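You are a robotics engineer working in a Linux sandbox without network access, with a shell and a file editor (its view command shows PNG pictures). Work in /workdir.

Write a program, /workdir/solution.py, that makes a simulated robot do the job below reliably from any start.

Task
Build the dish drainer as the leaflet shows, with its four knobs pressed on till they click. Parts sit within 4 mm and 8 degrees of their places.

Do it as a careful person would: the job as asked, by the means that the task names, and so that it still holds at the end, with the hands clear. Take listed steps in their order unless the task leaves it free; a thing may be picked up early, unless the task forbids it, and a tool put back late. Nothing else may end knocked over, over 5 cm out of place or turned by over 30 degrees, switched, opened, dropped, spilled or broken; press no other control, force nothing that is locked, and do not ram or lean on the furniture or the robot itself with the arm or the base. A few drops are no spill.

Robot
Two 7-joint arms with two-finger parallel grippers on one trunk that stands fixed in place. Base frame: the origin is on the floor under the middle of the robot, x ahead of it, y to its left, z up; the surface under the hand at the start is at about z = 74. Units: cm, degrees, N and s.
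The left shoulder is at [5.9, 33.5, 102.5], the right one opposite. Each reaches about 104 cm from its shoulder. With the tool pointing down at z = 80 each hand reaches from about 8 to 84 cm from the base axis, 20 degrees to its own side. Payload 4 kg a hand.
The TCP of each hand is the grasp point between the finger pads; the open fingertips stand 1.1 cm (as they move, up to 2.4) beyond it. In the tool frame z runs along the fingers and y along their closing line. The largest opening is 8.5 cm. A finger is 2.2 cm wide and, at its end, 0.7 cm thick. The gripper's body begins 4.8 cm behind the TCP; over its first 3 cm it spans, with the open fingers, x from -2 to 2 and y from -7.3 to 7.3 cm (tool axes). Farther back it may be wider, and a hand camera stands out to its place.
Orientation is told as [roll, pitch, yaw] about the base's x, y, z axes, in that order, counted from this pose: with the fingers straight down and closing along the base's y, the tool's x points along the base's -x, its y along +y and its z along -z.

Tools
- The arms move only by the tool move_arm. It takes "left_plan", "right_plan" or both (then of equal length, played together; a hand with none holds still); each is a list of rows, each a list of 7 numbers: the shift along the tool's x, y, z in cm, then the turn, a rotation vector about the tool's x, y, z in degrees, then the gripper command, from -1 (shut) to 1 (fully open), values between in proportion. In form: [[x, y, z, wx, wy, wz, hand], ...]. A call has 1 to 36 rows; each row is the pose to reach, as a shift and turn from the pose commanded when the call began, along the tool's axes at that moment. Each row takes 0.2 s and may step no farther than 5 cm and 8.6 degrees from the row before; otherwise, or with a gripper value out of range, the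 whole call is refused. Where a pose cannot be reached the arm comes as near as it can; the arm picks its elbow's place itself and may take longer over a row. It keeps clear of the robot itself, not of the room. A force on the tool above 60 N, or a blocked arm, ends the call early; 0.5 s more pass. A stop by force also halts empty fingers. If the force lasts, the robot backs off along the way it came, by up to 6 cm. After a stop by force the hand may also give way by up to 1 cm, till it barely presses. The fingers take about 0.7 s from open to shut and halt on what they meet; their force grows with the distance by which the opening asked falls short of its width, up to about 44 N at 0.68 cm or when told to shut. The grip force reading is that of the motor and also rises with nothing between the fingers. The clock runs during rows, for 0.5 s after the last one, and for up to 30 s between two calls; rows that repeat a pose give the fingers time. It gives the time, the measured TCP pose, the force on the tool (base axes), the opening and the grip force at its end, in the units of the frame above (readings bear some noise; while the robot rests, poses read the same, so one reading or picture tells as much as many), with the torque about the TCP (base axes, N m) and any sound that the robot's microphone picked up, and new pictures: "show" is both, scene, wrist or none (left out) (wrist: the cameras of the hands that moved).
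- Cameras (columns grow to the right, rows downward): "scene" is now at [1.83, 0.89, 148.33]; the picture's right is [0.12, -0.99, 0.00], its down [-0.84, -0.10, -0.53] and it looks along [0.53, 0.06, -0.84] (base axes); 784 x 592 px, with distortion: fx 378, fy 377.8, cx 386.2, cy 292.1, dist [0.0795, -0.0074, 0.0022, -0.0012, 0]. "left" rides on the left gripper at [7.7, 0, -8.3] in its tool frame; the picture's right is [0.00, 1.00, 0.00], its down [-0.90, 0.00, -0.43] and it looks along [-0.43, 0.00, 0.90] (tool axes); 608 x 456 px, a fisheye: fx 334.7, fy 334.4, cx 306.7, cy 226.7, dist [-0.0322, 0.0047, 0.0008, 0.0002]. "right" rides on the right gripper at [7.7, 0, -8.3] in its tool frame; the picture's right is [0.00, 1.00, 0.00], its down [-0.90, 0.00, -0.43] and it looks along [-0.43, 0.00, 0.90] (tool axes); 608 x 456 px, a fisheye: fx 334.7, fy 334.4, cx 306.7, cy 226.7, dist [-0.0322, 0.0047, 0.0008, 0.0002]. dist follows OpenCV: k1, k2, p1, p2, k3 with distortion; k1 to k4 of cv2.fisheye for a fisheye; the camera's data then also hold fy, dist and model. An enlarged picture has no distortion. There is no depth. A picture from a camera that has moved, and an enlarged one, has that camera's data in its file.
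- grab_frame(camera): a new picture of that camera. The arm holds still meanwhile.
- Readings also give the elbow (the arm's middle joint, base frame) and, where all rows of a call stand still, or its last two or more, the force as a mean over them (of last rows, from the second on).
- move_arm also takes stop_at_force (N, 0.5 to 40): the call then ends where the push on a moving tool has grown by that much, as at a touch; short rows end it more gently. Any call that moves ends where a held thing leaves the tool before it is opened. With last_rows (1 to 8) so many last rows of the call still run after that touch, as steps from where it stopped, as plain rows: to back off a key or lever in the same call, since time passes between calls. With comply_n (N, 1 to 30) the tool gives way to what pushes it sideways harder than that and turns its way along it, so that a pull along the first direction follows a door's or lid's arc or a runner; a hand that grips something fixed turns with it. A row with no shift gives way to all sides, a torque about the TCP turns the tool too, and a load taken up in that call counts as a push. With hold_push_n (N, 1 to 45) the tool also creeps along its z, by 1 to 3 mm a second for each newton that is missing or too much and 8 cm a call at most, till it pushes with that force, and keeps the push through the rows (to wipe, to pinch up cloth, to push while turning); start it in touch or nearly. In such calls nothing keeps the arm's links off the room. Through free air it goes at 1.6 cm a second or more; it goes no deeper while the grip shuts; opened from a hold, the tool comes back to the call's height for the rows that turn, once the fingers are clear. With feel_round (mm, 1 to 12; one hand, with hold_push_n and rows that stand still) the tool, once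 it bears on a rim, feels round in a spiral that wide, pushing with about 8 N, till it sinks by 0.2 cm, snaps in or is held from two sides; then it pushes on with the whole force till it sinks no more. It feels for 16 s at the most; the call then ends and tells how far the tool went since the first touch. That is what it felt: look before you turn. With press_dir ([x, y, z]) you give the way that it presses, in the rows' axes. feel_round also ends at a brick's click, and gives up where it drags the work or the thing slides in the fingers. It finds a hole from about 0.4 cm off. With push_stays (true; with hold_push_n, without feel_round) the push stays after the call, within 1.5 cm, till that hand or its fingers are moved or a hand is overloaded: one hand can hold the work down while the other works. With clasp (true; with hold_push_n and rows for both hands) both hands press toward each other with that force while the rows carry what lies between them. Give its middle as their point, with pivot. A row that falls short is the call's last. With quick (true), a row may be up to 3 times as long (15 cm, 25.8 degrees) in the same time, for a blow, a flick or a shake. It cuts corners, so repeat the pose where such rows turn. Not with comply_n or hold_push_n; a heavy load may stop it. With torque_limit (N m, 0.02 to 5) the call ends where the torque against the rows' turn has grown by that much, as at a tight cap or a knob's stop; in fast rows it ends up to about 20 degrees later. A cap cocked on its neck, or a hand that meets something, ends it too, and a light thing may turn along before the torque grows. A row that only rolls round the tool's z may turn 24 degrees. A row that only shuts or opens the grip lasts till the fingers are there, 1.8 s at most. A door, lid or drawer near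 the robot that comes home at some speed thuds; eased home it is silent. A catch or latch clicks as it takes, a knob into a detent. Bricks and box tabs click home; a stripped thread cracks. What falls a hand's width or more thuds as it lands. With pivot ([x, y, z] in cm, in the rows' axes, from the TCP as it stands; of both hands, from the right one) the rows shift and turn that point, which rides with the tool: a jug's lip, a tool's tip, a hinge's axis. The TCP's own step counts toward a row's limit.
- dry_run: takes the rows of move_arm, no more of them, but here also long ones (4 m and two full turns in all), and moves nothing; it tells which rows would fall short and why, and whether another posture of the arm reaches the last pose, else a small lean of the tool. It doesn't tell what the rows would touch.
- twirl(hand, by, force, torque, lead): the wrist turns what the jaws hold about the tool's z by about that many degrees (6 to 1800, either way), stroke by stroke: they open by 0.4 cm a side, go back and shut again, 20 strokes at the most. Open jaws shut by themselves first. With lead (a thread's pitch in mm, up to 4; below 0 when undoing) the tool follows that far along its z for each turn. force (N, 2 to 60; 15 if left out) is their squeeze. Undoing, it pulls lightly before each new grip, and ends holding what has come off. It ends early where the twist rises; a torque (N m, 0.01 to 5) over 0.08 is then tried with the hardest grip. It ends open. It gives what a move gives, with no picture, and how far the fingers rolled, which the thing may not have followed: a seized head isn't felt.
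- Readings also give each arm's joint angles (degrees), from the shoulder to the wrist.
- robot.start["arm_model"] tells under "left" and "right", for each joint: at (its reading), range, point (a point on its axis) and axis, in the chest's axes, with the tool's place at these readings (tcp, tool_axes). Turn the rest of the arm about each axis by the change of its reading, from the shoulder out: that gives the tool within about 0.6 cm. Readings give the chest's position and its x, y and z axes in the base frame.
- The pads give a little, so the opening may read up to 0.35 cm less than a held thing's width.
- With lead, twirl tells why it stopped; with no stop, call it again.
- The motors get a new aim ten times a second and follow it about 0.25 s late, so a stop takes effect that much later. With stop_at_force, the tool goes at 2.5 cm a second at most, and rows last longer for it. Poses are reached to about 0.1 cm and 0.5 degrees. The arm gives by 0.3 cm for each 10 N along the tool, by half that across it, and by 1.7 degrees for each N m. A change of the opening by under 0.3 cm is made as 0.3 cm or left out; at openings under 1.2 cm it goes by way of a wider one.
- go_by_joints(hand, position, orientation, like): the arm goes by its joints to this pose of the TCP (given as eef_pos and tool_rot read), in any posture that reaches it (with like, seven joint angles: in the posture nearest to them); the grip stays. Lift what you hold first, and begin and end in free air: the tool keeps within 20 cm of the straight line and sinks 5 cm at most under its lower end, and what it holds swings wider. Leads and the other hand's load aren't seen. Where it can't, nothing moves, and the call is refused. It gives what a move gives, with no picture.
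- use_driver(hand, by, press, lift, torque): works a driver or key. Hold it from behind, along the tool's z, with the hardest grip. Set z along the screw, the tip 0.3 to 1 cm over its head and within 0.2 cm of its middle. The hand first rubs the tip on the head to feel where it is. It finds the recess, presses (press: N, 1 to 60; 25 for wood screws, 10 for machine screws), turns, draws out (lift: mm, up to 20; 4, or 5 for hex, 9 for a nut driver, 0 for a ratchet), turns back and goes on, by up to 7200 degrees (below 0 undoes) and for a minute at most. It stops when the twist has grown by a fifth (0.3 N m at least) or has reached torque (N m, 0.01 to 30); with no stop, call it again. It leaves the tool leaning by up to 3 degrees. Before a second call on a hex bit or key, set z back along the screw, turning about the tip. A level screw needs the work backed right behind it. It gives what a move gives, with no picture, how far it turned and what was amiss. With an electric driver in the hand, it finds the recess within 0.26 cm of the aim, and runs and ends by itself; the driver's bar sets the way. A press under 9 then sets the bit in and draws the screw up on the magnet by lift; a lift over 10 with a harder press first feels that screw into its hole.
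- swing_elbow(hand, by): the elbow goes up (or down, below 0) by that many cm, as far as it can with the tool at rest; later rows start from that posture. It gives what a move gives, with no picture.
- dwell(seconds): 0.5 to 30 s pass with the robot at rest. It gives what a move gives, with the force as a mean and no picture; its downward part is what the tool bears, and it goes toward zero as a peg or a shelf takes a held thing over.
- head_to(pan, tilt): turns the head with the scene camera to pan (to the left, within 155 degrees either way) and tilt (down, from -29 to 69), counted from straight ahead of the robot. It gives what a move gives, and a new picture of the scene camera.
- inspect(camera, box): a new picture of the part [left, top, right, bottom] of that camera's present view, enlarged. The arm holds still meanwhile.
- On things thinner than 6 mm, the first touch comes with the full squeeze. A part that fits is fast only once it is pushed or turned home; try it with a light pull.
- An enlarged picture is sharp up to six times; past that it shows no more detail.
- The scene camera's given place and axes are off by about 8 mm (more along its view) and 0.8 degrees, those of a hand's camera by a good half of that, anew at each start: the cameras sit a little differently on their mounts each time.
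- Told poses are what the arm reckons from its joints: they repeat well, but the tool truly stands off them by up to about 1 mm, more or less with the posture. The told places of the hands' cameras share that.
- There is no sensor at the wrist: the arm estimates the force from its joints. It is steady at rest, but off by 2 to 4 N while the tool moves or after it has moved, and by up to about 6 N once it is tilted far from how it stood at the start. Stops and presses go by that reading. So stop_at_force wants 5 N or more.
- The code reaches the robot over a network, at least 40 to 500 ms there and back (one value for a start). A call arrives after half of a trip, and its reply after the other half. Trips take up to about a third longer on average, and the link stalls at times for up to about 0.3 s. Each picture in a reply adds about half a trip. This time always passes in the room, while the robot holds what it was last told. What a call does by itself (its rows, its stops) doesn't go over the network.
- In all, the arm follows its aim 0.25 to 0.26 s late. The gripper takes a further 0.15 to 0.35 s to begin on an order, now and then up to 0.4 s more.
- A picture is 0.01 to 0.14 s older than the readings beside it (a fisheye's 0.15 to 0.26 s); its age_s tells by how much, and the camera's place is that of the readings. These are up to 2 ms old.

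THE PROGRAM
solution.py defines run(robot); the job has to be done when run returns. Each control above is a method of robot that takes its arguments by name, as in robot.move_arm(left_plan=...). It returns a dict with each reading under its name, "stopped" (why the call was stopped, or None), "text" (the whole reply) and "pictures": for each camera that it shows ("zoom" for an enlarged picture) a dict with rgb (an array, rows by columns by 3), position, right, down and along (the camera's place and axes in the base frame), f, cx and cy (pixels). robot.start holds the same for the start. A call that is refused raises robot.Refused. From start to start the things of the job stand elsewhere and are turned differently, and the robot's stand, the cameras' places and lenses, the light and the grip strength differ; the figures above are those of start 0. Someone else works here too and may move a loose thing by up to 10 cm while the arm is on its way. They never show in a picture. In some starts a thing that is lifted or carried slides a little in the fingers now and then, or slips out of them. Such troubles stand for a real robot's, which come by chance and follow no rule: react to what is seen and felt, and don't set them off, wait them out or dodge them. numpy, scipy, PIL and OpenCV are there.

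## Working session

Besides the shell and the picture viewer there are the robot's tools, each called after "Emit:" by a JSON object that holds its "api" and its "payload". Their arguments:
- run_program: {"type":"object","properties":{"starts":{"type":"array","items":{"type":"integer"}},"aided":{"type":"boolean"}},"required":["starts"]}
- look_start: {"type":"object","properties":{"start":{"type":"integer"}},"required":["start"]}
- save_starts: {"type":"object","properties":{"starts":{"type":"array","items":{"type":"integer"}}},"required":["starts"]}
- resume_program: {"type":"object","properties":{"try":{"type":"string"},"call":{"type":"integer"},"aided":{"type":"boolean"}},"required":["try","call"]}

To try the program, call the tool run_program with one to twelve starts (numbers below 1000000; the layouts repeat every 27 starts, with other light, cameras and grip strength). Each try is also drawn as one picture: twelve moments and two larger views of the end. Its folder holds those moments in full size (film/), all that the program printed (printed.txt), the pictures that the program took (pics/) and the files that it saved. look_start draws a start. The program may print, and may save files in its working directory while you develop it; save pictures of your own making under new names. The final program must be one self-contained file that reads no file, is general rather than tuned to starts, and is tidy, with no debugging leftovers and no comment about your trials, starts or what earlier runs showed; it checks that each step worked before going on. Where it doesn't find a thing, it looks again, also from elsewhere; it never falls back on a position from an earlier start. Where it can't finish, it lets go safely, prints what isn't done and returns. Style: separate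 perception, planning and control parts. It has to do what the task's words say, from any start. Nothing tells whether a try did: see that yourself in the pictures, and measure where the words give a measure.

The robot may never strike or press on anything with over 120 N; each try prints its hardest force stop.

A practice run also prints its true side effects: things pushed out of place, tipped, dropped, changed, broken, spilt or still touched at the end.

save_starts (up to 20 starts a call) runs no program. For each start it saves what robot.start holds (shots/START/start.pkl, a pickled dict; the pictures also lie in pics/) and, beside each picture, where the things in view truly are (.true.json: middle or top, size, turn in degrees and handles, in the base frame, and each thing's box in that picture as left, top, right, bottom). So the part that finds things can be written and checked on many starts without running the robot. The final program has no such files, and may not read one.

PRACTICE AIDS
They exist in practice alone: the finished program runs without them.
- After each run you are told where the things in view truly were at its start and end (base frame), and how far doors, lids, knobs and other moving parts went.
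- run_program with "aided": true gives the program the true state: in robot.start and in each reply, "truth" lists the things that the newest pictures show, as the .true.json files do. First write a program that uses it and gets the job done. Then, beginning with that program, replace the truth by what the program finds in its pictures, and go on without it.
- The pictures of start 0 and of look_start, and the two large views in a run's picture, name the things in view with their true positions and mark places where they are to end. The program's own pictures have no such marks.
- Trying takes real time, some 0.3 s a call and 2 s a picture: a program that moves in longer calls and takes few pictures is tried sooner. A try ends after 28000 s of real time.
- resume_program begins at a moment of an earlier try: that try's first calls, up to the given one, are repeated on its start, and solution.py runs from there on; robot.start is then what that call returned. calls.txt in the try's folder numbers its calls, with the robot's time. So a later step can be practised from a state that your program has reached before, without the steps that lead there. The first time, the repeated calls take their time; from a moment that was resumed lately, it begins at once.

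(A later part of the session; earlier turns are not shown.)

```bash
cd /workdir && cat src/50_motion.py src/55_grips.py
```

```text
# ======================================================================================
# Planning: reach, room for the hand, paths
# ======================================================================================

DOWN = np.diag([-1.0, 1.0, -1.0])  # the tool's axes at roll, pitch and yaw 0
ROW_STEP, ROW_TURN = 4.0, 7.0
WIDE_OPEN = 8.5


def tool_pose(position, tilt, heading):
    return frame(position, rotation(tilt) @ rotation(heading * Z) @ DOWN)


def ramp(values, start, end):
    """0 up to the start, 1 at the end and endless beyond it."""
    share = np.maximum((values - start) / (end - start), 0)
    return np.where(share > 1, np.inf, share ** 2)


class Reach:
    """What an arm can reach, reckoned from its shoulder, elbow and wrist."""
    SWIVELS = np.array([25.0, 10.0, 40.0])  # how far outward the elbow may stand

    def __init__(self, start, side):
        model = start["arm_model"][side]
        joints = np.array([model["point"][i] for i in (1, 3, 5)] + [model["tcp"]])
        self.upper_arm, self.forearm, self.hand = np.linalg.norm(np.diff(joints, axis=0), axis=1)
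        self.shoulder = np.array(start["chest position"]) + joints[0] @ np.array(start["chest axes"])
        self.outward = np.sign(self.shoulder[1])
        self.longest = self.upper_arm + self.forearm - 0.7

    def wrist(self, poses):
        return poses[..., :3, 3] - self.hand * poses[..., :3, 2]

    def _forearms(self, poses):
        """The forearm's direction at each pose and swivel."""
        line = (self.wrist(poses) - self.shoulder)[:, None]
        length, way = np.linalg.norm(line, axis=-1, keepdims=True), unit(line)
        along = (self.upper_arm ** 2 - self.forearm ** 2 + length ** 2) / (2 * length)
        swivels = np.radians(self.SWIVELS)[:, None]
        aside = np.cos(swivels) * unit(Z - way[..., 2:] * way) + np.sin(swivels) * self.outward * unit(np.cross(Z, way))
        return unit(line - along * way - aside * np.sqrt(np.maximum(self.upper_arm ** 2 - along ** 2, 0)))

    def strain(self, poses):
        """How near the arm is to its limits at each pose: 0 at ease, endless out of reach."""
        length = np.linalg.norm(self.wrist(poses) - self.shoulder, axis=-1)
        forearms, axes = self._forearms(poses), poses[:, None, :3, 2]
        roll = angle(forearms - dot(forearms, axes)[..., None] * axes, poses[:, None, :3, 0])
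        wrist = ramp(angle(forearms, axes), 95, 114) + ramp(-angle(forearms, axes), -30, -10) + ramp(roll, 120, 165)
        wrist += roll / 1000
        return ((wrist + 0.3 * (self.SWIVELS != self.SWIVELS[0])).min(1)
                + 2 * ramp(length, self.longest - 5, self.longest) + 2 * ramp(-length, -34, -27))

    def attitude(self, pose, elbow=None):
        """A pose's tilt, and its heading counted so that the last joint's stop is never crossed."""
        forearm = self._forearms(pose[None])[0, 0] if elbow is None else self.wrist(pose) - elbow
        tilt = swing(-Z, pose[:3, 2])
        upright = rotation(-tilt)
        stop, heading = (np.degrees(np.arctan2(v[1], v[0])) for v in (upright @ forearm, -upright @ pose[:3, 0]))
        return tilt, stop + (heading - stop) % 360

    def leaned_into_reach(self, pose):
        """The pose, leaned about the TCP as far as is needed to bring the wrist within reach."""
        axis = unit(np.cross(pose[:3, 3] - self.shoulder, Z))
        for _ in range(30):
            length = np.linalg.norm(self.wrist(pose) - self.shoulder)
            if 27 <= length <= self.longest:
                break
            pose = frame(pose[:3, 3], rotation(axis if length > 27 else -axis) @ pose[:3, :3])
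        return pose


@functools.lru_cache(None)
def hand_points(opening):
    """Points on the hand in the tool frame, the gap that each should keep, and balls that enclose them."""
    skins = [solids.skin(spacing) for solids, spacing in zip(hand_solids(opening), (0.6, 1.0, 2.0, 1.4))]
    points, gaps = np.vstack(skins), np.repeat((0.04, 0.25, 0.9, 0.7), [len(skin) for skin in skins])
    ball = np.unique(points // (5, 4, 3), axis=0, return_inverse=True)[1].ravel()
    centres = np.array([points[ball == i].mean(0) for i in range(ball.max() + 1)])
    radii = np.zeros(len(centres))
    np.maximum.at(radii, ball, np.linalg.norm(points - centres[ball], axis=1) + gaps)
    return points, gaps, ball, centres, radii


def room(solids, pose, opening, load=None, enough=1.0):
    """The least spare gap between the solids and the hand with its load, as far as it is below enough."""
    points, gaps, ball, centres, radii = hand_points(round(opening, 1))
    close = (solids.distance(moved(pose, centres), 6.0) - radii < enough)[ball]
    spare = [enough]
    if close.any():
        spare.append((solids.distance(moved(pose, points[close]), enough + 1) - gaps[close]).min())
    if load is not None:
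        spare.append(solids.distance(moved(pose, load), enough).min())
    return min(spare)


def has_room(solids, poses, opening, spare=0.0):
    return all(room(solids, pose, opening, enough=spare) >= spare for pose in poses)


def straight(start, end, step=ROW_STEP, turn_step=ROW_TURN):
    """Poses from one, not included, to another."""
    way, twist = end[:3, 3] - start[:3, 3], rotation_vector(end[:3, :3] @ start[:3, :3].T)
    count = int(max(np.linalg.norm(way) / step, np.linalg.norm(twist) / turn_step)) + 1
    return [frame(start[:3, 3] + share * way, rotation(share * twist) @ start[:3, :3])
            for share in np.arange(1, count + 1) / count]


def crossing(reach, start, elbow, end, height, bow):
    """Poses that go up to a height, across in a bow toward the robot, and down to the end."""
    (tilt, heading), (last_tilt, last_heading) = reach.attitude(start, elbow), reach.attitude(end)
    first, last = (np.array([*pose[:2, 3], max(height, pose[2, 3])]) for pose in (start, end))
    turning = np.hypot(last_heading - heading, np.linalg.norm(last_tilt - tilt))
    count = int(max((np.linalg.norm(last - first) + 2 * bow) / ROW_STEP, turning / ROW_TURN) * 1.05) + 1
    across = [tool_pose(first + share * (last - first) - bow * np.sin(np.pi * share) * X,
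                        tilt + share * (last_tilt - tilt), heading + share * (last_heading - heading))
              for share in np.arange(1, count + 1) / count]
    poses = straight(start, frame(first, start[:3, :3])) + across + straight(across[-1], end)
    path = [start]
    for pose in [reach.leaned_into_reach(pose) for pose in poses[:-1]] + [end]:
        if max(difference(path[-1], pose)) > 0.02:
            path += straight(path[-1], pose)
    return path[1:] or [end]


def find_path(reach, start, elbow, end, solids, opening, load=None):
    """The lowest crossing that keeps clear of the solids, or None."""
    least = min(room(solids, pose, opening, load) for pose in (start, end)) - 0.1

    def is_clear(pose):
        aside = min(np.linalg.norm(pose[:2, 3] - p[:2, 3]) for p in (start, end))
        return room(solids, pose, opening, load) >= min(1.0, least + 0.2 * aside)

    for backs, bow, rise in itertools.product(((0, 0), (0, 8), (8, 0), (8, 8)), (0, 10, -10),
                                              (0, 2, 4, 7, 10, 14, 19, 26, 34)):
        first, last = (pose @ shift(0, 0, -back) for pose, back in zip((start, end), backs))
        path = (straight(start, first) + crossing(reach, first, elbow, last, min(start[2, 3], end[2, 3]) + rise, bow)
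                + straight(last, end))
        if all(is_clear(pose) for a, b in zip([start] + path, path) for pose in straight(a, b, 1.5, 3.0)):
            return path
    return None
# ======================================================================================
# Planning: grips, stops on the way, viewpoints
# ======================================================================================

@dataclass(eq=False)
class Grip:
    """A way to hold a part."""
    tool: np.ndarray    # the tool's pose in the part's frame
    anchor: np.ndarray  # the point of the part between the pads
    width: float
    spare: float        # how much wider the fingers open
    cost: float
    firm: bool          # good for putting the part into its seat


def grip(anchor, closing, lean, bite, width, spare, cost=0.0, firm=True, roll=np.eye(3)):
    """Fingers that lean about their closing line and end by the bite beyond the anchor."""
    along, closing = roll @ rotation(lean * closing) @ -Z, roll @ closing
    tool = frame(anchor + (bite - fingertip_reach(width)) * along,
                 np.array([np.cross(closing, along), closing, along]).T)
    return Grip(tool, np.array(anchor, float), width, spare, cost, firm)


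def both_leans(table):
    return [(sign * lean, *rest) for lean, *rest in table for sign in {1, -1 if lean else 1}]


def shallow_bite(radius, lean):
    """The deepest bite that leaves a finger's corner above the surface on which a rod lies."""
    return (radius - 0.08 - 1.1 * abs(np.cos(np.radians(lean)))) / abs(np.sin(np.radians(lean)))


def hoop_grips():
    grips = [grip((0, 0, HOOP_BAR), Y, lean, bite, 1.0, 1.4, abs(roll) / 45 + (bite < 0.9), abs(roll) < 60,
                  rotation(roll * X))
             for roll in (0, 25, -25, 50, -50, 70, -70, 90, -90, 115, -115) for lean in (0, 15, -15, 30, -30)
             for bite in ([0.95, 0.42] if lean == 0 else [0.95])]
    grips += [grip((HOOP_SPAN, 0, 3.6), side * X, lean, bite, 1.0, 1.6, 1.5 + (bite < 0.9), roll=rotation(roll * Z))
              for lean in (45, -45, 60, -60, 90, -90, 120, -120) for side in (1, -1)
              for roll in (0, 30, -30, 60, -60, 90)
              for bite in ([0.9, shallow_bite(0.5, lean)] if roll == 0 else [0.9])]
    return [g for g in grips if has_room(HOOP.solids, [g.tool], g.width + g.spare)]


def cup_grips():
    table = [(0, 7.0, 1.6), (15, 6.6, 1.4), (30, 6.3, 1.3), (45, 5.3, 1.2), (60, 5.0, 1.2), (90, 4.2, 1.2),
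             (135, 3.2, 1.2)]
    return [grip(height * Z, Y, lean, bite, 5.6, 1.9, firm=abs(lean) <= 45) for lean, height, bite in both_leans(table)]


def post_grips():
    table = [(0, 6.6, 1.2), (15, 6.5, 1.2), (30, 6.2, 1.1), (45, 5.6, 1.0), (60, 5.0, 1.0), (90, 4.2, 1.0),
             (135, 2.6, 1.0)]
    table += [(lean, 4.4, shallow_bite(0.8, lean)) for lean in (45, 60, 90, 120, 135)]
    return [grip(height * Z, Y, lean, bite, 1.6, 1.9, cost=float(bite < 0.9))
            for lean, height, bite in both_leans(table)]


def rail_grips():
    table = [(0, 1.0), (0, 0.4), (15, 0.8), (15, 0.15), (30, 0.6)]
    grips = [grip((x, 0, 0.5), Y, lean, bite, 2.4, 1.5, abs(x) / 8 + (bite < 0.5))
             for lean, bite in both_leans(table) for x in (0, 3, -3, 6, -6, 11, -11)]
    return grips + [grip((x, 0, 0.5), Y, 0, 1.0, 1.0, 1.6, 2.0, False, rotation(roll * X))
                    for roll in (90, -90) for x in (0, 5, -5)]


def knob_grips():
    table = [(0, 0.55), (15, 0.45), (35, 0.2), (45, 0.05), (60, 0.5), (75, 0.7), (90, 0.9), (105, 0.7),
             (120, 0.5), (135, 0.05), (145, 0.2), (165, 0.45)]
    grips = [grip(0.9 * Z, Y, lean, bite, 2.2, 1.8, (bite < 0.4) + (bite < 0.1) + 1.5 * (lean != 0), abs(lean) <= 15)
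             for lean, bite in both_leans(table) + [(180, 0.55)]]
    grips += [grip(0.9 * Z, Y, lean, -0.35, 2.2, 1.8, 5.0, False) for lean in (0, 180)]
    grips += [grip(height * Z, Y, lean, 0.6, 2.2, 1.8, 3.0, False) for lean in (90, -90) for height in (0, 1.8)]
    return grips + [grip(0.9 * Z, Y, 0, bite, 1.8, 1.8, cost, False, rotation(roll * X)) for roll in (90, -90)
                    for bite, cost in ((0.6, 2.0), (0.15, 3.0), (-0.25, 4.0), (-0.58, 7.0))]


GRIPS = {HOOP: hoop_grips(), CUP: cup_grips(), POST: post_grips(), RAIL: rail_grips(), KNOB: knob_grips()}
APPROACH = 7.0  # from how far the fingers come straight at a part
HOVER = 1.2     # how far a part is held over what it goes into


def equivalents(shape, pose):
    """The poses in which a part looks and fits the same as in this one."""
    if shape is RAIL and pose[2, 2] < -0.5:
        pose = pose @ shift(0, 0, RAIL_THICKNESS) @ turn(X, 180)
    if shape in ROUND and abs(pose[2, 2]) < 0.999:
        pose = pose @ turn(Z, np.degrees(np.arctan2(pose[2, 1], pose[2, 0])))
    return np.array([pose @ turn(Z, spin) for spin in range(0, 360, 15 if shape in ROUND else 180)])


def flat_places(part, scene):
    """Free spots on the table and the trays where a part can be stood or laid down."""
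    shape, solids = part.shape, scene.obstacles(part)
    radius = min(shape.radius, 6.0) + 0.7
    grid = [(x, y, TRAY_TOP) for x in range(-12, 13, 3) for y in range(-9, 10, 3)]
    points = [point for tray in scene.trays for point in moved(tray.pose, grid)]
    points += [point for point, bare in scene.bare_spots if bare > radius + 2.5]
    spots, places = [], []
    for point in points:
        deck, floor = scene.deck_under(point)
        edge = np.vstack([r * ring(radius, 1.0) for r in (radius, radius / 2, 0)]) + (*point[:2], floor + 0.6)
        if (deck is not scene.board and all(np.linalg.norm(point - spot) > 5.5 for spot in spots)
                and solids.distance(edge).min() > 0.5 and all(scene.floor(p) == floor for p in edge[::6])):
            spots.append(point)
            poses = [laid_down(shape, Z, 0, point, floor)] if shape in (CUP, KNOB) else []
            poses += [laid_down(shape, {HOOP: Y, RAIL: Z}.get(shape, X), yaw, point, floor) for yaw in range(0, 360, 45)]
            places += [Place(shape, deck, inverse(deck.pose) @ pose) for pose in poses]
    return places


@dataclass
class Hold:
    """A hand on a part: where the part is, how wide the fingers open, and which way the part can leave."""
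    pose: np.ndarray
    opening: float
    way_out: np.ndarray
    cost: float
    blockers: list


@dataclass
class Leg:
    """One carry: a part is taken and set down."""
    part: Part
    place: Place
    side: str
    grip: Grip
    pick: Hold
    put: Hold
    cost: float  # of the whole route that begins with this leg


def check_hold(part, pose, place, grip, scene, movable):
    """Whether there is room to bring the hand to a part at this pose and to take the part away."""
    tool = pose @ grip.tool
    depth = place.depth if place else 0.0
    free = [other for other in scene.parts if other is not part and not (depth and other.place)]

    def fit_among(solids, loose_solids):
        ways = [Z] if depth else [Z, -tool[:3, 2]]
        for (way, spare) in itertools.product(ways, (grip.spare, grip.spare / 2)):
            lifts = [frame(way * (depth + rise)) for rise in (HOVER, 3.5)]
            if (has_room(solids, [tool @ shift(0, 0, -back) for back in (0, 2, 4, APPROACH)], grip.width + spare)
                    and has_room(solids, [tool] + [lift @ tool for lift in lifts], grip.width)
                    and all(loose_solids.distance(moved(lift @ pose, part.shape.skin)).min() > -0.2
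                            for lift in [frame(0.4 * way)] + lifts)):
                return Hold(pose, grip.width + spare, way, 0.6 * (spare < grip.spare) + 0.6 * (way[2] < 1), [])
        return None

    def fit_without(others):
        return fit_among(scene.obstacles(part, *others), sum((p.solids for p in free if p not in others), Solids()))

    hold = fit_without([])
    if hold or not movable or not fit_without(movable):
        return hold
    blockers = list(movable)
    for other in movable:
        if fit_without([p for p in blockers if p is not other]):
            blockers.remove(other)
    hold = fit_without(blockers)
    hold.blockers, hold.cost = blockers, hold.cost + 10 * len(blockers)
    return hold


class Planner:
    """Chooses arms, grips and stops on the way that bring a part to a place."""
    LEG_COST, MOST_LEGS, STEEPEST = 4.0, 4, 64.0

    def __init__(self, scene, reaches):
        self.scene, self.reaches = scene, reaches
        self.shunned = []  # (side, tool pose, cost) where things went wrong

    def effort(self, side, tools):
        """The cost of holding the tool at each of these poses."""
        tilts = angle(tools[:, :3, 2], -Z)
        costs = np.where(tilts < self.STEEPEST, 1.5 * (tilts / 45) ** 2, np.inf)
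        costs[np.isfinite(costs)] += self.reaches[side].strain(tools[np.isfinite(costs)])
        for _, tool, cost in (entry for entry in self.shunned if entry[0] == side):
            alike = (np.einsum("nij,ij->n", tools[:, :3, :3], tool[:3, :3]) > 2.9)
            costs[alike & (np.linalg.norm(tools[:, :3, 3] - tool[:3, 3], axis=1) < 2)] += cost
        return costs

    def _route(self, costs, tolls, goals):
        """The cheapest way from node 0 to a goal, as its cost and (node, hold) for each pick and put."""
        arrived = np.where(np.arange(len(costs)) == 0, 0.0, np.inf)
        best, layers = (np.inf, []), []
        for _ in range(self.MOST_LEGS):
            taking = arrived[:, None] + costs
            putting = taking.min(0) + costs + self.LEG_COST + tolls[:, None]
            arrived = putting.min(1)
            layers.append((taking.argmin(0), putting.argmin(1)))
            node = goals[np.argmin(arrived[goals])]
            if arrived[node] < best[0]:
                best = (arrived[node], [])
                for sources, holds in reversed(layers):
                    best[1][:0] = [(sources[holds[node]], holds[node]), (node, holds[node])]
                    node = best[1][0][0]
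        return best

    def first_leg(self, part, goals, stops=(), movable=()):
        """The first carry of the cheapest route of a part to one of the goals, or None."""
        shape, grips, places = part.shape, GRIPS[part.shape], [part.place, *stops, *goals]
        poses = np.array([equivalents(shape, pose) for pose in [part.pose] + [place.pose for place in places[1:]]])
        tools = poses[:, None] @ np.array([g.tool for g in grips])[:, None]
        costs = np.concatenate([self.effort(side, tools.reshape(-1, 4, 4)).reshape(tools.shape[:3])
                                + np.array([g.cost / 2 for g in grips])[:, None] for side in self.reaches], 1)
        holds = list(itertools.product(self.reaches, grips))
        seats = [node for node, place in enumerate(places) if node and place in self.scene.seats]
        costs[np.ix_(seats, [not g.firm for _, g in holds])] = np.inf
        tolls = 0.02 * sum(np.linalg.norm(poses[:, 0, :2, 3] - poses[end, 0, :2, 3], axis=1) for end in (0, -1))
        cheapest, checked = costs.min(-1), {}
        while True:
            cost, route = self._route(cheapest, tolls, np.arange(len(places) - len(goals), len(places)))
            route = [(node, hold, np.argmin(costs[node, hold])) for node, hold in route]
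            key = next((key for key in route if key not in checked), None)
            if key is None:
                break
            node, hold, spin = key
            checked[key] = check_hold(part, poses[node, spin], places[node], holds[hold][1], self.scene, movable)
            costs[key] += checked[key].cost if checked[key] else np.inf
            cheapest[node, hold] = costs[node, hold].min()
        if not route:
            return None
        return Leg(part, places[route[1][0]], *holds[route[0][1]], checked[route[0]], checked[route[1]], cost)

    def stops(self, part):
        scene = self.scene
        holders = [place for place in scene.rests + scene.seats if place.shape is part.shape and not scene.occupant(place)]
        return [place for place in holders if not place.pins] + flat_places(part, scene)

    def aside(self, part, away_from, distance):
        """The first carry that takes a part to a free rest, or to a flat place well away from some points."""
        places = [place for place in self.stops(part) if place in self.scene.rests or (
            not place.depth and np.linalg.norm((away_from - place.pose[:3, 3])[:, :2], axis=1).min() > distance)]
        return self.first_leg(part, places) if places else None

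    def hemmed_in(self, part):
        """Whether the hands could not take this part once the drainer's frame stands."""
        later = copy.copy(self.scene)
        later.parts = later.of_shape(KNOB) + [Part(s.shape, s.pose, s) for s in later.seats if s.shape is not KNOB]
        return Planner(later, self.reaches).aside(part, part.skin, 0) is None

    def blockers(self, part):
        """The fewest parts that have to give way before this one can be taken."""
        scene = self.scene
        pinned = [pin for other in scene.parts if other.place for pin in other.place.pins]
        movable = [other for other in scene.parts if other is not part and not other.clicked
                   and other.place not in pinned and np.linalg.norm(other.middle - part.middle) < 30]
        leg = self.first_leg(part, self.stops(part), movable=movable)
        return leg.pick.blockers if leg else []

    def next_leg(self, parts, seats):
        """The next carry toward filling one of these seats, the hardest to reach first; or None."""
        def hardness(seat):
            tools = equivalents(seat.shape, seat.pose) @ GRIPS[seat.shape][0].tool
            return min(9.0, self.effort(nearest, tools).min()) + 0.01 * seat.pose[0, 3] + 0.02 * np.linalg.norm(
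                seat.pose[:3, 3] - middle)

        def cheapest(legs):
            return min((leg for leg in legs if leg), key=lambda leg: leg.cost + 2 * bool(leg.part.place), default=None)

        middle = np.mean([part.middle for part in parts], axis=0)
        nearest = min(self.reaches, key=lambda side: np.linalg.norm(self.reaches[side].shoulder - middle))
        for seat in sorted(seats, key=hardness, reverse=True):
            leg = cheapest(self.first_leg(part, [seat]) for part in parts)
            if not leg or leg.cost > 2.5 * self.LEG_COST:
                leg = cheapest(self.first_leg(part, [seat], [s for s in self.stops(part) if s is not seat])
                               for part in parts)
            if leg:
                return leg
        return None


def viewpoints(reach, mount, point, distance):
    """Tool poses within reach from which the hand's camera sees a point from this far, with their strains."""
    tilts = [0 * X] + [tilt * way for tilt in (22, 44) for way in ring(1, 1)[::2]]
    poses = np.array([tool_pose((0, 0, 0), tilt, heading) for tilt in tilts for heading in range(0, 360, 30)])
    cameras = poses @ mount
    poses[:, :3, 3] = point - distance * cameras[:, :3, :3] @ unit([0, -0.2, 1]) - cameras[:, :3, 3]
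    return [(pose, strain) for pose, strain in zip(poses, reach.strain(poses)) if strain < 1.5]


def tip_of(post):
    return moved(post, POST_LENGTH * Z)


def way_in(shape, seated, depth, posts):
    """The poses through which a part goes down into its place, over the pins of these posts as they lean."""
    if shape is KNOB and posts:
        over = frame(tip_of(posts[0]), seated[:3, :3])
        return [raised(over, 0.5), raised(over, -0.4), raised(seated, -0.3)]
    if not posts:
        return [raised(seated, depth + 0.5), raised(seated, -0.4)]
    near, far = sorted((tip_of(post) for post in posts), key=lambda tip: tip @ seated[:3, 0])

    def spanning(hole_over, near_height, far_height):
        along = unit(far + far_height * Z - near - near_height * Z)
        middle = (near + near_height * Z + RAIL_HOLE * along, far + far_height * Z - RAIL_HOLE * along)[hole_over]
        return frame(middle, rotation(swing(seated[:3, 0], along)) @ seated[:3, :3])

    return [spanning(0, 0.5, 1.4), spanning(0, -0.55, 0.35), spanning(1, -0.55, 0.35), spanning(1, -0.7, -0.6),
            raised(seated, 0.7), raised(seated, -0.4)]
```

```bash
cd /workdir && cat src/70_rig.py src/75_looking.py
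```

```text
# ======================================================================================
# Control: arms and cameras
# ======================================================================================

class Mishap(Exception):
    """A step did not go as planned; the job looks again and goes on."""


class Slipped(Mishap):
    """The part is no longer in the hand."""


class Stuck(Exception):
    """The job cannot go on."""


class Arm:
    """One arm with its gripper."""

    def __init__(self, robot, readings, side):
        self.robot, self.readings, self.side = robot, readings, side
        self.reach = Reach(robot.start, side)
        self.opening = WIDE_OPEN
        self.held_width = None
        self.heard_click = False
        outward = self.reach.outward
        self.parking = tool_pose((42, 48 * outward, 104), -30 * outward * X, -90 * outward)

    @property
    def pose(self):
        turned = Rotation.from_euler("xyz", self.readings[self.side + "_tool_rot"], degrees=True)
        return frame(self.readings[self.side + "_eef_pos"], turned.as_matrix() @ DOWN)

    @property
    def width(self):
        return self.readings[self.side + "_grip_width"]

    @property
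    def elbow(self):
        return np.array(self.readings[self.side + "_elbow"])

    def solids(self, with_camera=True):
        pads, links, body, camera = hand_solids(self.width)
        hand = pads + links + body + (camera if with_camera else Solids())
        return (hand.at(self.pose) + Solids.rod(self.reach.wrist(self.pose), self.elbow, 5.5)
                + Solids.rod(self.elbow, self.reach.shoulder, 6.0))

    def is_at(self, pose, distance=0.5, degrees=2.0):
        return all(np.less(difference(self.pose, pose), (distance, degrees)))

    def _rows(self, poses):
        command = float(np.clip(2 * self.opening / WIDE_OPEN - 1, -1, 1))
        steps = inverse(self.pose) @ np.array(poses)
        return [[*map(float, step[:3, 3]), *map(float, rotation_vector(step[:3, :3])), command] for step in steps]

    def can_follow(self, poses):
        """Whether the arm reaches all of these poses, one after another."""
        try:
            reply = self.robot.dry_run(**{self.side + "_plan": self._rows(poses)})
        except self.robot.Refused:
            return True
        return "fall short" not in reply["text"]

    def move(self, poses, opening=None, **options):
        """Follows poses that lie a row apart, and tells whether it got through them without a stop."""
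        self.opening = self.opening if opening is None else opening
        poses = list(poses)
        while poses:
            poses = straight(self.pose, poses[0], 4.5, 8.0) + poses[1:]
            rows = list(itertools.takewhile(lambda row: np.linalg.norm(row[3:6]) < 120, self._rows(poses[:36])))
            reply = self.robot.move_arm(**{self.side + "_plan": rows}, **options)
            self.readings.update(reply)
            self.heard_click |= any(sound in str(reply.get("heard")) for sound in ("snap", "click"))
            if self.held_width and (self.width < self.held_width - 0.3 or "left the tool" in str(reply["stopped"])):
                self.held_width = None
                raise Slipped("the part slipped out of the fingers")
            if reply["stopped"]:
                return False
            poses = poses[len(rows):]
        return True

    def go(self, *poses, step=ROW_STEP, **options):
        """Goes in straight lines through these poses."""
        corners = [self.pose, *poses]
        return self.move([pose for a, b in zip(corners, corners[1:]) for pose in straight(a, b, step)], **options)

    def set_fingers(self, opening):
        self.held_width = None
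        self.move([self.pose], opening)

    def press_down(self, force, rows=3, **options):
        down = [float(c) for c in -Z @ self.pose[:3, :3]]
        self.move([self.pose] * rows, hold_push_n=force, press_dir=down, **options)


class Camera:
    """The head's camera or a hand's, giving enlarged pictures of chosen places."""

    def __init__(self, robot, name, lens, arms):
        self.robot, self.name, self.lens, self.arms = robot, name, lens, arms
        self.arm = arms.get(name)
        self.told_mount = inverse(self._carrier()) @ self._told(lens)
        self.correction, self.white = np.eye(4), np.zeros(3)

    def _carrier(self):
        return self.arm.pose if self.arm else np.eye(4)

    @staticmethod
    def _told(picture):
        axes = np.array([picture["right"], picture["down"], picture["along"]], float).T
        return frame(picture["position"], Rotation.from_matrix(axes).as_matrix())

    @property
    def mount(self):
        return self.told_mount @ self.correction

    @property
    def size(self):
        return np.array(self.lens["rgb"].shape[1::-1])

    def _pixels(self, points):
        """Where points lie in the plain picture, near enough for choosing a part to enlarge."""
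        local = moved(inverse(self._carrier() @ self.mount), points)
        off_axis = np.arctan2(np.linalg.norm(local[:, :2], axis=1), local[:, 2])
        radius = off_axis if self.lens["model"] == "fisheye" else np.tan(np.minimum(off_axis, 1.1))
        radius = radius * (1 + self.lens["dist"][0] * radius ** 2)
        return unit(local[:, :2]) * radius[:, None] * self.lens["f"] + (self.lens["cx"], self.lens["cy"])

    def look(self, points, margin):
        """An enlarged picture of these points with a margin round them."""
        points = np.reshape(points, (-1, 3))
        corners = np.concatenate([points + margin * sign * axis for axis in (X, Y, Z) for sign in (-1, 1)])
        pixels = np.clip(self._pixels(corners), 0, self.size)
        half = np.minimum(np.maximum(np.ptp(pixels, axis=0), self.size / 6), self.size) / 2
        middle = np.clip((pixels.min(0) + pixels.max(0)) / 2, half, self.size - half)
        box = [int(edge) for edge in (*(middle - half), *(middle + half))]
        picture = self.robot.inspect(camera=self.name, box=box)["pictures"]["zoom"]
        told = frame((self._carrier() @ self.told_mount)[:3, 3], self._told(picture)[:3, :3])
        in_front = sum((arm.solids(arm is not self.arm) for arm in self.arms.values()), Solids())
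        return View(picture, told @ self.correction, in_front, self.white)


class Rig:
    """The robot's arms and cameras, moving about in the scene."""

    def __init__(self, robot, scene):
        self.robot, self.scene = robot, scene
        readings = dict(robot.start)
        self.arms = {side: Arm(robot, readings, side) for side in ("left", "right")}
        self.cameras = {side: Camera(robot, side, robot.start["pictures"][side], self.arms) for side in self.arms}

    def open_the_view(self):
        """Takes the hands to the sides, high over the table, and aims the head at it."""
        for arm in self.arms.values():
            arm.move(crossing(arm.reach, arm.pose, arm.elbow, arm.parking, arm.parking[2, 3], 0))
        lens = self.robot.head_to(pan=0, tilt=58)["pictures"]["scene"]
        self.cameras["scene"] = Camera(self.robot, "scene", lens, self.arms)

    def travel(self, arm, pose, opening=None, part=None, solids=None):
        """Moves a hand, with the part that it holds, clear of everything to a pose."""
        load = part and moved(inverse(arm.pose), part.skin)
        path = find_path(arm.reach, arm.pose, arm.elbow, pose, solids or self.scene.obstacles(part),
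                         max(arm.width, opening or 0), load)
        if path is None:
            raise Mishap("there is no free path for the hand")
        if not arm.move(path, opening) or not arm.is_at(pose):
            raise Mishap("the hand did not get through")

    def park(self, but=None, solids=None):
        for arm in self.arms.values():
            if arm is not but and not arm.is_at(arm.parking, 2, 5):
                self.travel(arm, arm.parking, solids=solids)
# ======================================================================================
# Control: looking
# ======================================================================================

# The support above which a part is taken to be where it was fitted.
CONVINCING = {HOOP: 0.5, CUP: 0.5, POST: 0.4, RAIL: 0.45, KNOB: 0.5}


class Lookout:
    """Points the cameras, and keeps the scene up to date."""
    MIDDLE, REACH = (52.0, 2.0), (38.0, 66.0)  # the part of the table that is searched

    def __init__(self, rig, scene):
        self.rig, self.scene = rig, scene
        self.first_map = None
        self.phantoms = []  # sightings on which the fingers shut in vain

    @property
    def head(self):
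        return self.rig.cameras["scene"]

    @property
    def middle(self):
        return np.array([*self.MIDDLE, self.scene.level])

    def overview(self):
        return self.head.look(self.middle + np.array([(-1, -1, 0), (-1, 1, 0), (1, 0, 0)]) * (*self.REACH, 0), 0)

    def map_of(self, view):
        return TopView(view, self.middle + 1.5 * Z, self.REACH, 0.25)

    # -- At the start

    def find_board(self):
        """Finds the board with the head's camera, whose told pose is a few cm off."""
        for aside in (0, 25, -25, 45, -45):
            middle = self.middle + aside * Y
            view = self.head.look(middle, 32)
            pose = sight_board(view, frame(middle), Solids(), (30, 20), range(0, 360, 3))
            if pose is not None:
                heading = np.degrees(np.arctan2(pose[1, 0], pose[0, 0]))
                middle = view.on_level(pose[:3, 3] - view.eye, self.scene.level)
                self.scene.board = Body(BOARD, frame(middle, rotation(heading * Z)))
                return
        raise Stuck("the board is not in sight")

    def calibrate_head(self):
        view = self.head.look(self.scene.board.skin, 4)
        found = calibrate([view], self.scene.board.pose, Solids(), 0, 0, (0.8, 0.8, 1.5))
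        if found is None:
            raise Stuck("the head's camera does not make out the board")
        self.head.correction = self.head.correction @ found[0]
        self.head.white = self.head.white + shades_of_board(view, self.scene.board.pose)

    def calibrate_hand(self, arm):
        """Finds how a hand's camera sits on its mount from views of the board, and gives the board's pose."""
        camera, board = self.rig.cameras[arm.side], self.scene.board
        solids = self.scene.obstacles() + Solids.box(frame(self.middle), (200, 200, 27))
        choices = [[pose for pose, strain in viewpoints(arm.reach, camera.mount, board.middle, distance)
                    if strain < 0.7 and angle(pose[:3, 2], -Z) < 30 and has_room(solids, [pose], WIDE_OPEN, 2.0)]
                   for distance in (36, 28)]
        visited, views = [arm.parking], []
        for count in (5, 3):
            for i in range(count):
                visited.append(max(choices[i % 2] or choices[0],
                                   key=lambda pose: min(difference(pose, other)[1] for other in visited)))
            for pose in sorted(visited[-count:], key=lambda p: -arm.reach.outward * arm.reach.attitude(p)[1]):
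                with contextlib.suppress(Mishap):
                    self.rig.travel(arm, pose, solids=solids)
                    views.append(camera.look(board.skin, 2))
            found = len(views) >= 4 and calibrate(views, board.pose, Solids(), (2, 2, 0.4), 2, 0.5)
            if found:
                camera.correction = found[0]
                camera.white = np.median([shades_of_board(view, found[1]) for view in views], axis=0)
                self.rig.park(solids=solids)
                return found[1]
        raise Stuck(f"the {arm.side} hand's camera does not make out the board")

    def calibrate_cameras(self):
        scene = self.scene
        self.find_board()
        self.calibrate_head()
        scene.leaflet = find_leaflet(self.overview(), self.middle + 20 * X, (20, 30))
        first, second = (self.calibrate_hand(arm) for arm in self.rig.arms.values())
        halfway = rotation(rotation_vector(second[:3, :3] @ first[:3, :3].T) / 2)
        scene.board.pose = frame((first[:3, 3] + second[:3, 3]) / 2, halfway @ first[:3, :3])
        scene.table.pose[2, 3] = scene.board.pose[2, 3]
        self.calibrate_head()

    def take_stock(self):
        """Finds the leaflet, the trays with what they hold, and the green parts."""
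        scene, view = self.scene, self.overview()
        scene.seats = seats_on(scene.board)
        scene.leaflet = find_leaflet(view, self.middle + 20 * X, (20, 30))
        for tray in filter(None, (find_tray(shape, view, self.middle, self.REACH) for shape in (HOOP_TRAY, POST_TRAY))):
            near = self.head.look(tray.skin, 4)
            tray.pose = refine(tray.shape, tray.pose, [near], scene.solids(), (0.2, 0.2, 0), (0, 0, 0.5)).pose
            scene.trays.append(tray)
            scene.rests += rests_on(tray)
        scene.parts = [Part(rest.shape, rest.pose, rest, examined=True) for rest in scene.rests]
        self.first_map = self.map_of(view)
        for shape in (CUP, KNOB):
            self.note_green_parts(shape, self.first_map)
        scene.bare_spots = bare_spots(self.first_map, scene)

    def note_green_parts(self, shape, top):
        """Adds the missing cups or knobs that a map shows to the scene, as seen from afar."""
        scene = self.scene
        for spot in likely_spots(shape, top, unexplained(shape, top, scene), None, scene.missing(shape)):
            view = self.head.look(spot, shape.radius + 4)
            best = locate(shape, RESTING[shape], [view], spot, 1 + shape.radius, scene.floor(spot), scene.solids())[0]
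            if best.support > 0.25:
                scene.parts.append(Part(shape, best.pose))

    # -- One part

    def look_closely(self, point, size, drawback, solids):
        """A hand's picture of what lies round a point, from the free direction with the least drawback."""
        around = point + np.vstack([0 * Z, 0.5 * min(size, 5) * ring(1, 1)[::4]]) + 0.5 * Z
        obstacles, choices = self.scene.obstacles(), []
        for arm, distance in itertools.product(self.rig.arms.values(), (17 + size, 25 + size)):
            mount = self.rig.cameras[arm.side].mount
            for pose, strain in viewpoints(arm.reach, mount, point, distance):
                eye = (pose @ mount)[:3, 3]
                choices.append((strain + drawback(unit(eye - point)) + 4 * solids.hide(eye, around).mean()
                                + distance / 12 + np.dot(difference(arm.pose, pose), (0.01, 0.002)), arm, pose))
        for _, arm, pose in sorted(choices, key=lambda choice: choice[0]):
            if has_room(obstacles, [pose], WIDE_OPEN, 1.5) and pose[2, 3] > point[2] + 7:
                with contextlib.suppress(Mishap):
                    self.rig.park(but=arm)
                    self.rig.travel(arm, pose, WIDE_OPEN)
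                    return self.rig.cameras[arm.side].look(point, size + 1)
        raise Mishap("no hand can look there")

    def sight(self, shape, spot, reach, solids, keep=None):
        """The best sighting of a part near a spot from two close views, or None if it does not convince."""
        size = shape.radius + min(reach, 5)
        views = [self.look_closely(spot, size, lambda way: angle(way, Z) / 40, solids), self.head.look(spot, size + 1)]
        sightings = []
        for ups in (RESTING[shape], LEANING[shape]):
            sightings += locate(shape, ups, views, spot, reach, self.scene.floor(spot), solids, keep)
            sightings = [s for s in sightings if all(shape.gap(s.pose, p.pose) > 1 for p in self.phantoms if p.shape is shape)]
            sightings.sort(key=lambda sighting: -sighting.evidence)
            if sightings and sightings[0].support > CONVINCING[shape] + 0.2:
                break
        if not sightings or sightings[0].support < CONVINCING[shape] - 0.15:
            return None
        pose = sightings[0].pose
        first = unit(views[0].eye - spot)

        def drawback(way):
            from_end = min(angle(way, pose[:3, 2]), angle(way, -pose[:3, 2])) if shape in ROUND else 0
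            return abs(angle(way, first) - 45) / 20 + max(from_end - 45, 0) / 10

        views.append(self.look_closely(moved(pose, shape.middle), shape.radius + 2, drawback, solids))
        best = max((refine(shape, pose, views, solids, 0.3, 4) for sighting in sightings[:3]
                    for pose in either_way(shape, sighting.pose)), key=lambda sighting: sighting.evidence)
        if best.support < CONVINCING[shape]:
            return None
        rested = come_to_rest(shape, best.pose, self.scene)
        return best if rested is None else refine(shape, rested, views, solids, (0.1, 0.1, 0), (0, 0, 2))

    def examine(self, part):
        """Measures a part from near by; one that is not there is struck from the scene."""
        sighting = self.sight(part.shape, part.middle, 3, self.scene.solids(part))
        if sighting:
            self.scene.settle(part, sighting.pose)
        else:
            self.scene.parts.remove(part)

    def confirm(self, part, views, shifts, turns):
        """Corrects a part's pose from pictures, and tells whether they show it there."""
        sighting = refine(part.shape, part.pose, views, self.scene.solids(part), shifts, turns)
        if sighting.support >= CONVINCING[part.shape]:
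            self.scene.settle(part, sighting.pose)
        return sighting.support >= CONVINCING[part.shape]

    def find(self, shape, near):
        """Searches for a missing part: with the head's camera, and then with the hands' all over the table."""
        scene = self.scene
        self.rig.park()
        tried = []

        def search_map(top, earlier):
            marked = unexplained(shape, top, scene, earlier)
            for spot in likely_spots(shape, top, marked, near, 6 if earlier else 2):
                if all(np.linalg.norm(spot - other) > 3 for other in tried):
                    tried.append(spot)
                    with contextlib.suppress(Mishap):
                        sighting = self.sight(shape, spot, shape.radius + 1, scene.solids())
                        if sighting:
                            scene.parts.append(Part(shape, sighting.pose))
                            scene.settle(scene.parts[-1], sighting.pose)
                            return True
            return False

        if search_map(self.map_of(self.overview()), self.first_map):
            return
        points = [scene.board.middle + (x, y, 0) for x in (-10, 10) for y in (0, -18, 18, -40, 40)]
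        if near is not None:
            points = sorted([np.array([*near[:2], scene.level + 2])] + points, key=lambda p: np.linalg.norm(p - near))
        for point in points:
            with contextlib.suppress(Mishap):
                view = self.look_closely(point, 16, lambda way: angle(way, Z) / 20, scene.solids())
                if search_map(self.map_of(view), None):
                    return
        raise Stuck(f"a {shape.name} is nowhere to be seen")

    # -- Keeping track

    def follow_board(self):
        """Corrects the poses of the board and of what is built on it."""
        board, solids = self.scene.board, self.scene.solids(self.scene.board)
        view = self.head.look(board.skin, 2)
        view.doubt = 0
        sighting = refine(BOARD, board.pose, [view], solids, (0.2, 0.2, 0), (0, 0, 0.5))
        if sighting.support < 0.5:
            self.rig.park()
            view = self.head.look(board.skin, 12)
            rough = search(BOARD, turned_about(board.pose, range(-45, 46, 2)), view, 12, 1)[0]
            sighting = refine(BOARD, rough, [view], Solids(), (0.3, 0.3, 0), (0, 0, 1))
        if sighting.support >= 0.5:
            self.scene.move_board(sighting.pose)

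    def follow_cups(self):
        """Loose cups may have been moved, and they are tall enough to be in the hands' way."""
        loose = [cup for cup in self.scene.of_shape(CUP) if not cup.place]
        for cup in loose:
            view = self.head.look(cup.skin, 2)
            sighting = Sighting.of(CUP, cup.pose, [view], self.scene.solids(cup))
            if sighting.seen > 0.3 and refine(CUP, cup.pose, [view], self.scene.solids(cup), 0.2, 1).support < 0.4:
                self.scene.parts.remove(cup)
        if self.scene.missing(CUP):
            self.note_green_parts(CUP, self.map_of(self.overview()))

    def review(self, near=None):
        """Checks the parts round a point, or all built-in ones; those that do not show are to be examined."""
        scene = self.scene
        self.rig.park()
        self.follow_board()
        of_board = [camera.look(scene.board.skin + 5 * Z, 6) for camera in self.rig.cameras.values()]
        for part in scene.parts:
            if part.place in scene.seats if near is None else np.linalg.norm((part.skin - near)[:, :2], axis=1).min() < 14:
                views = of_board if part.place in scene.seats else [self.head.look(part.skin, 2)]
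                examined = part.examined
                part.examined = self.confirm(part, views, 0.15, 1.0) and examined
```

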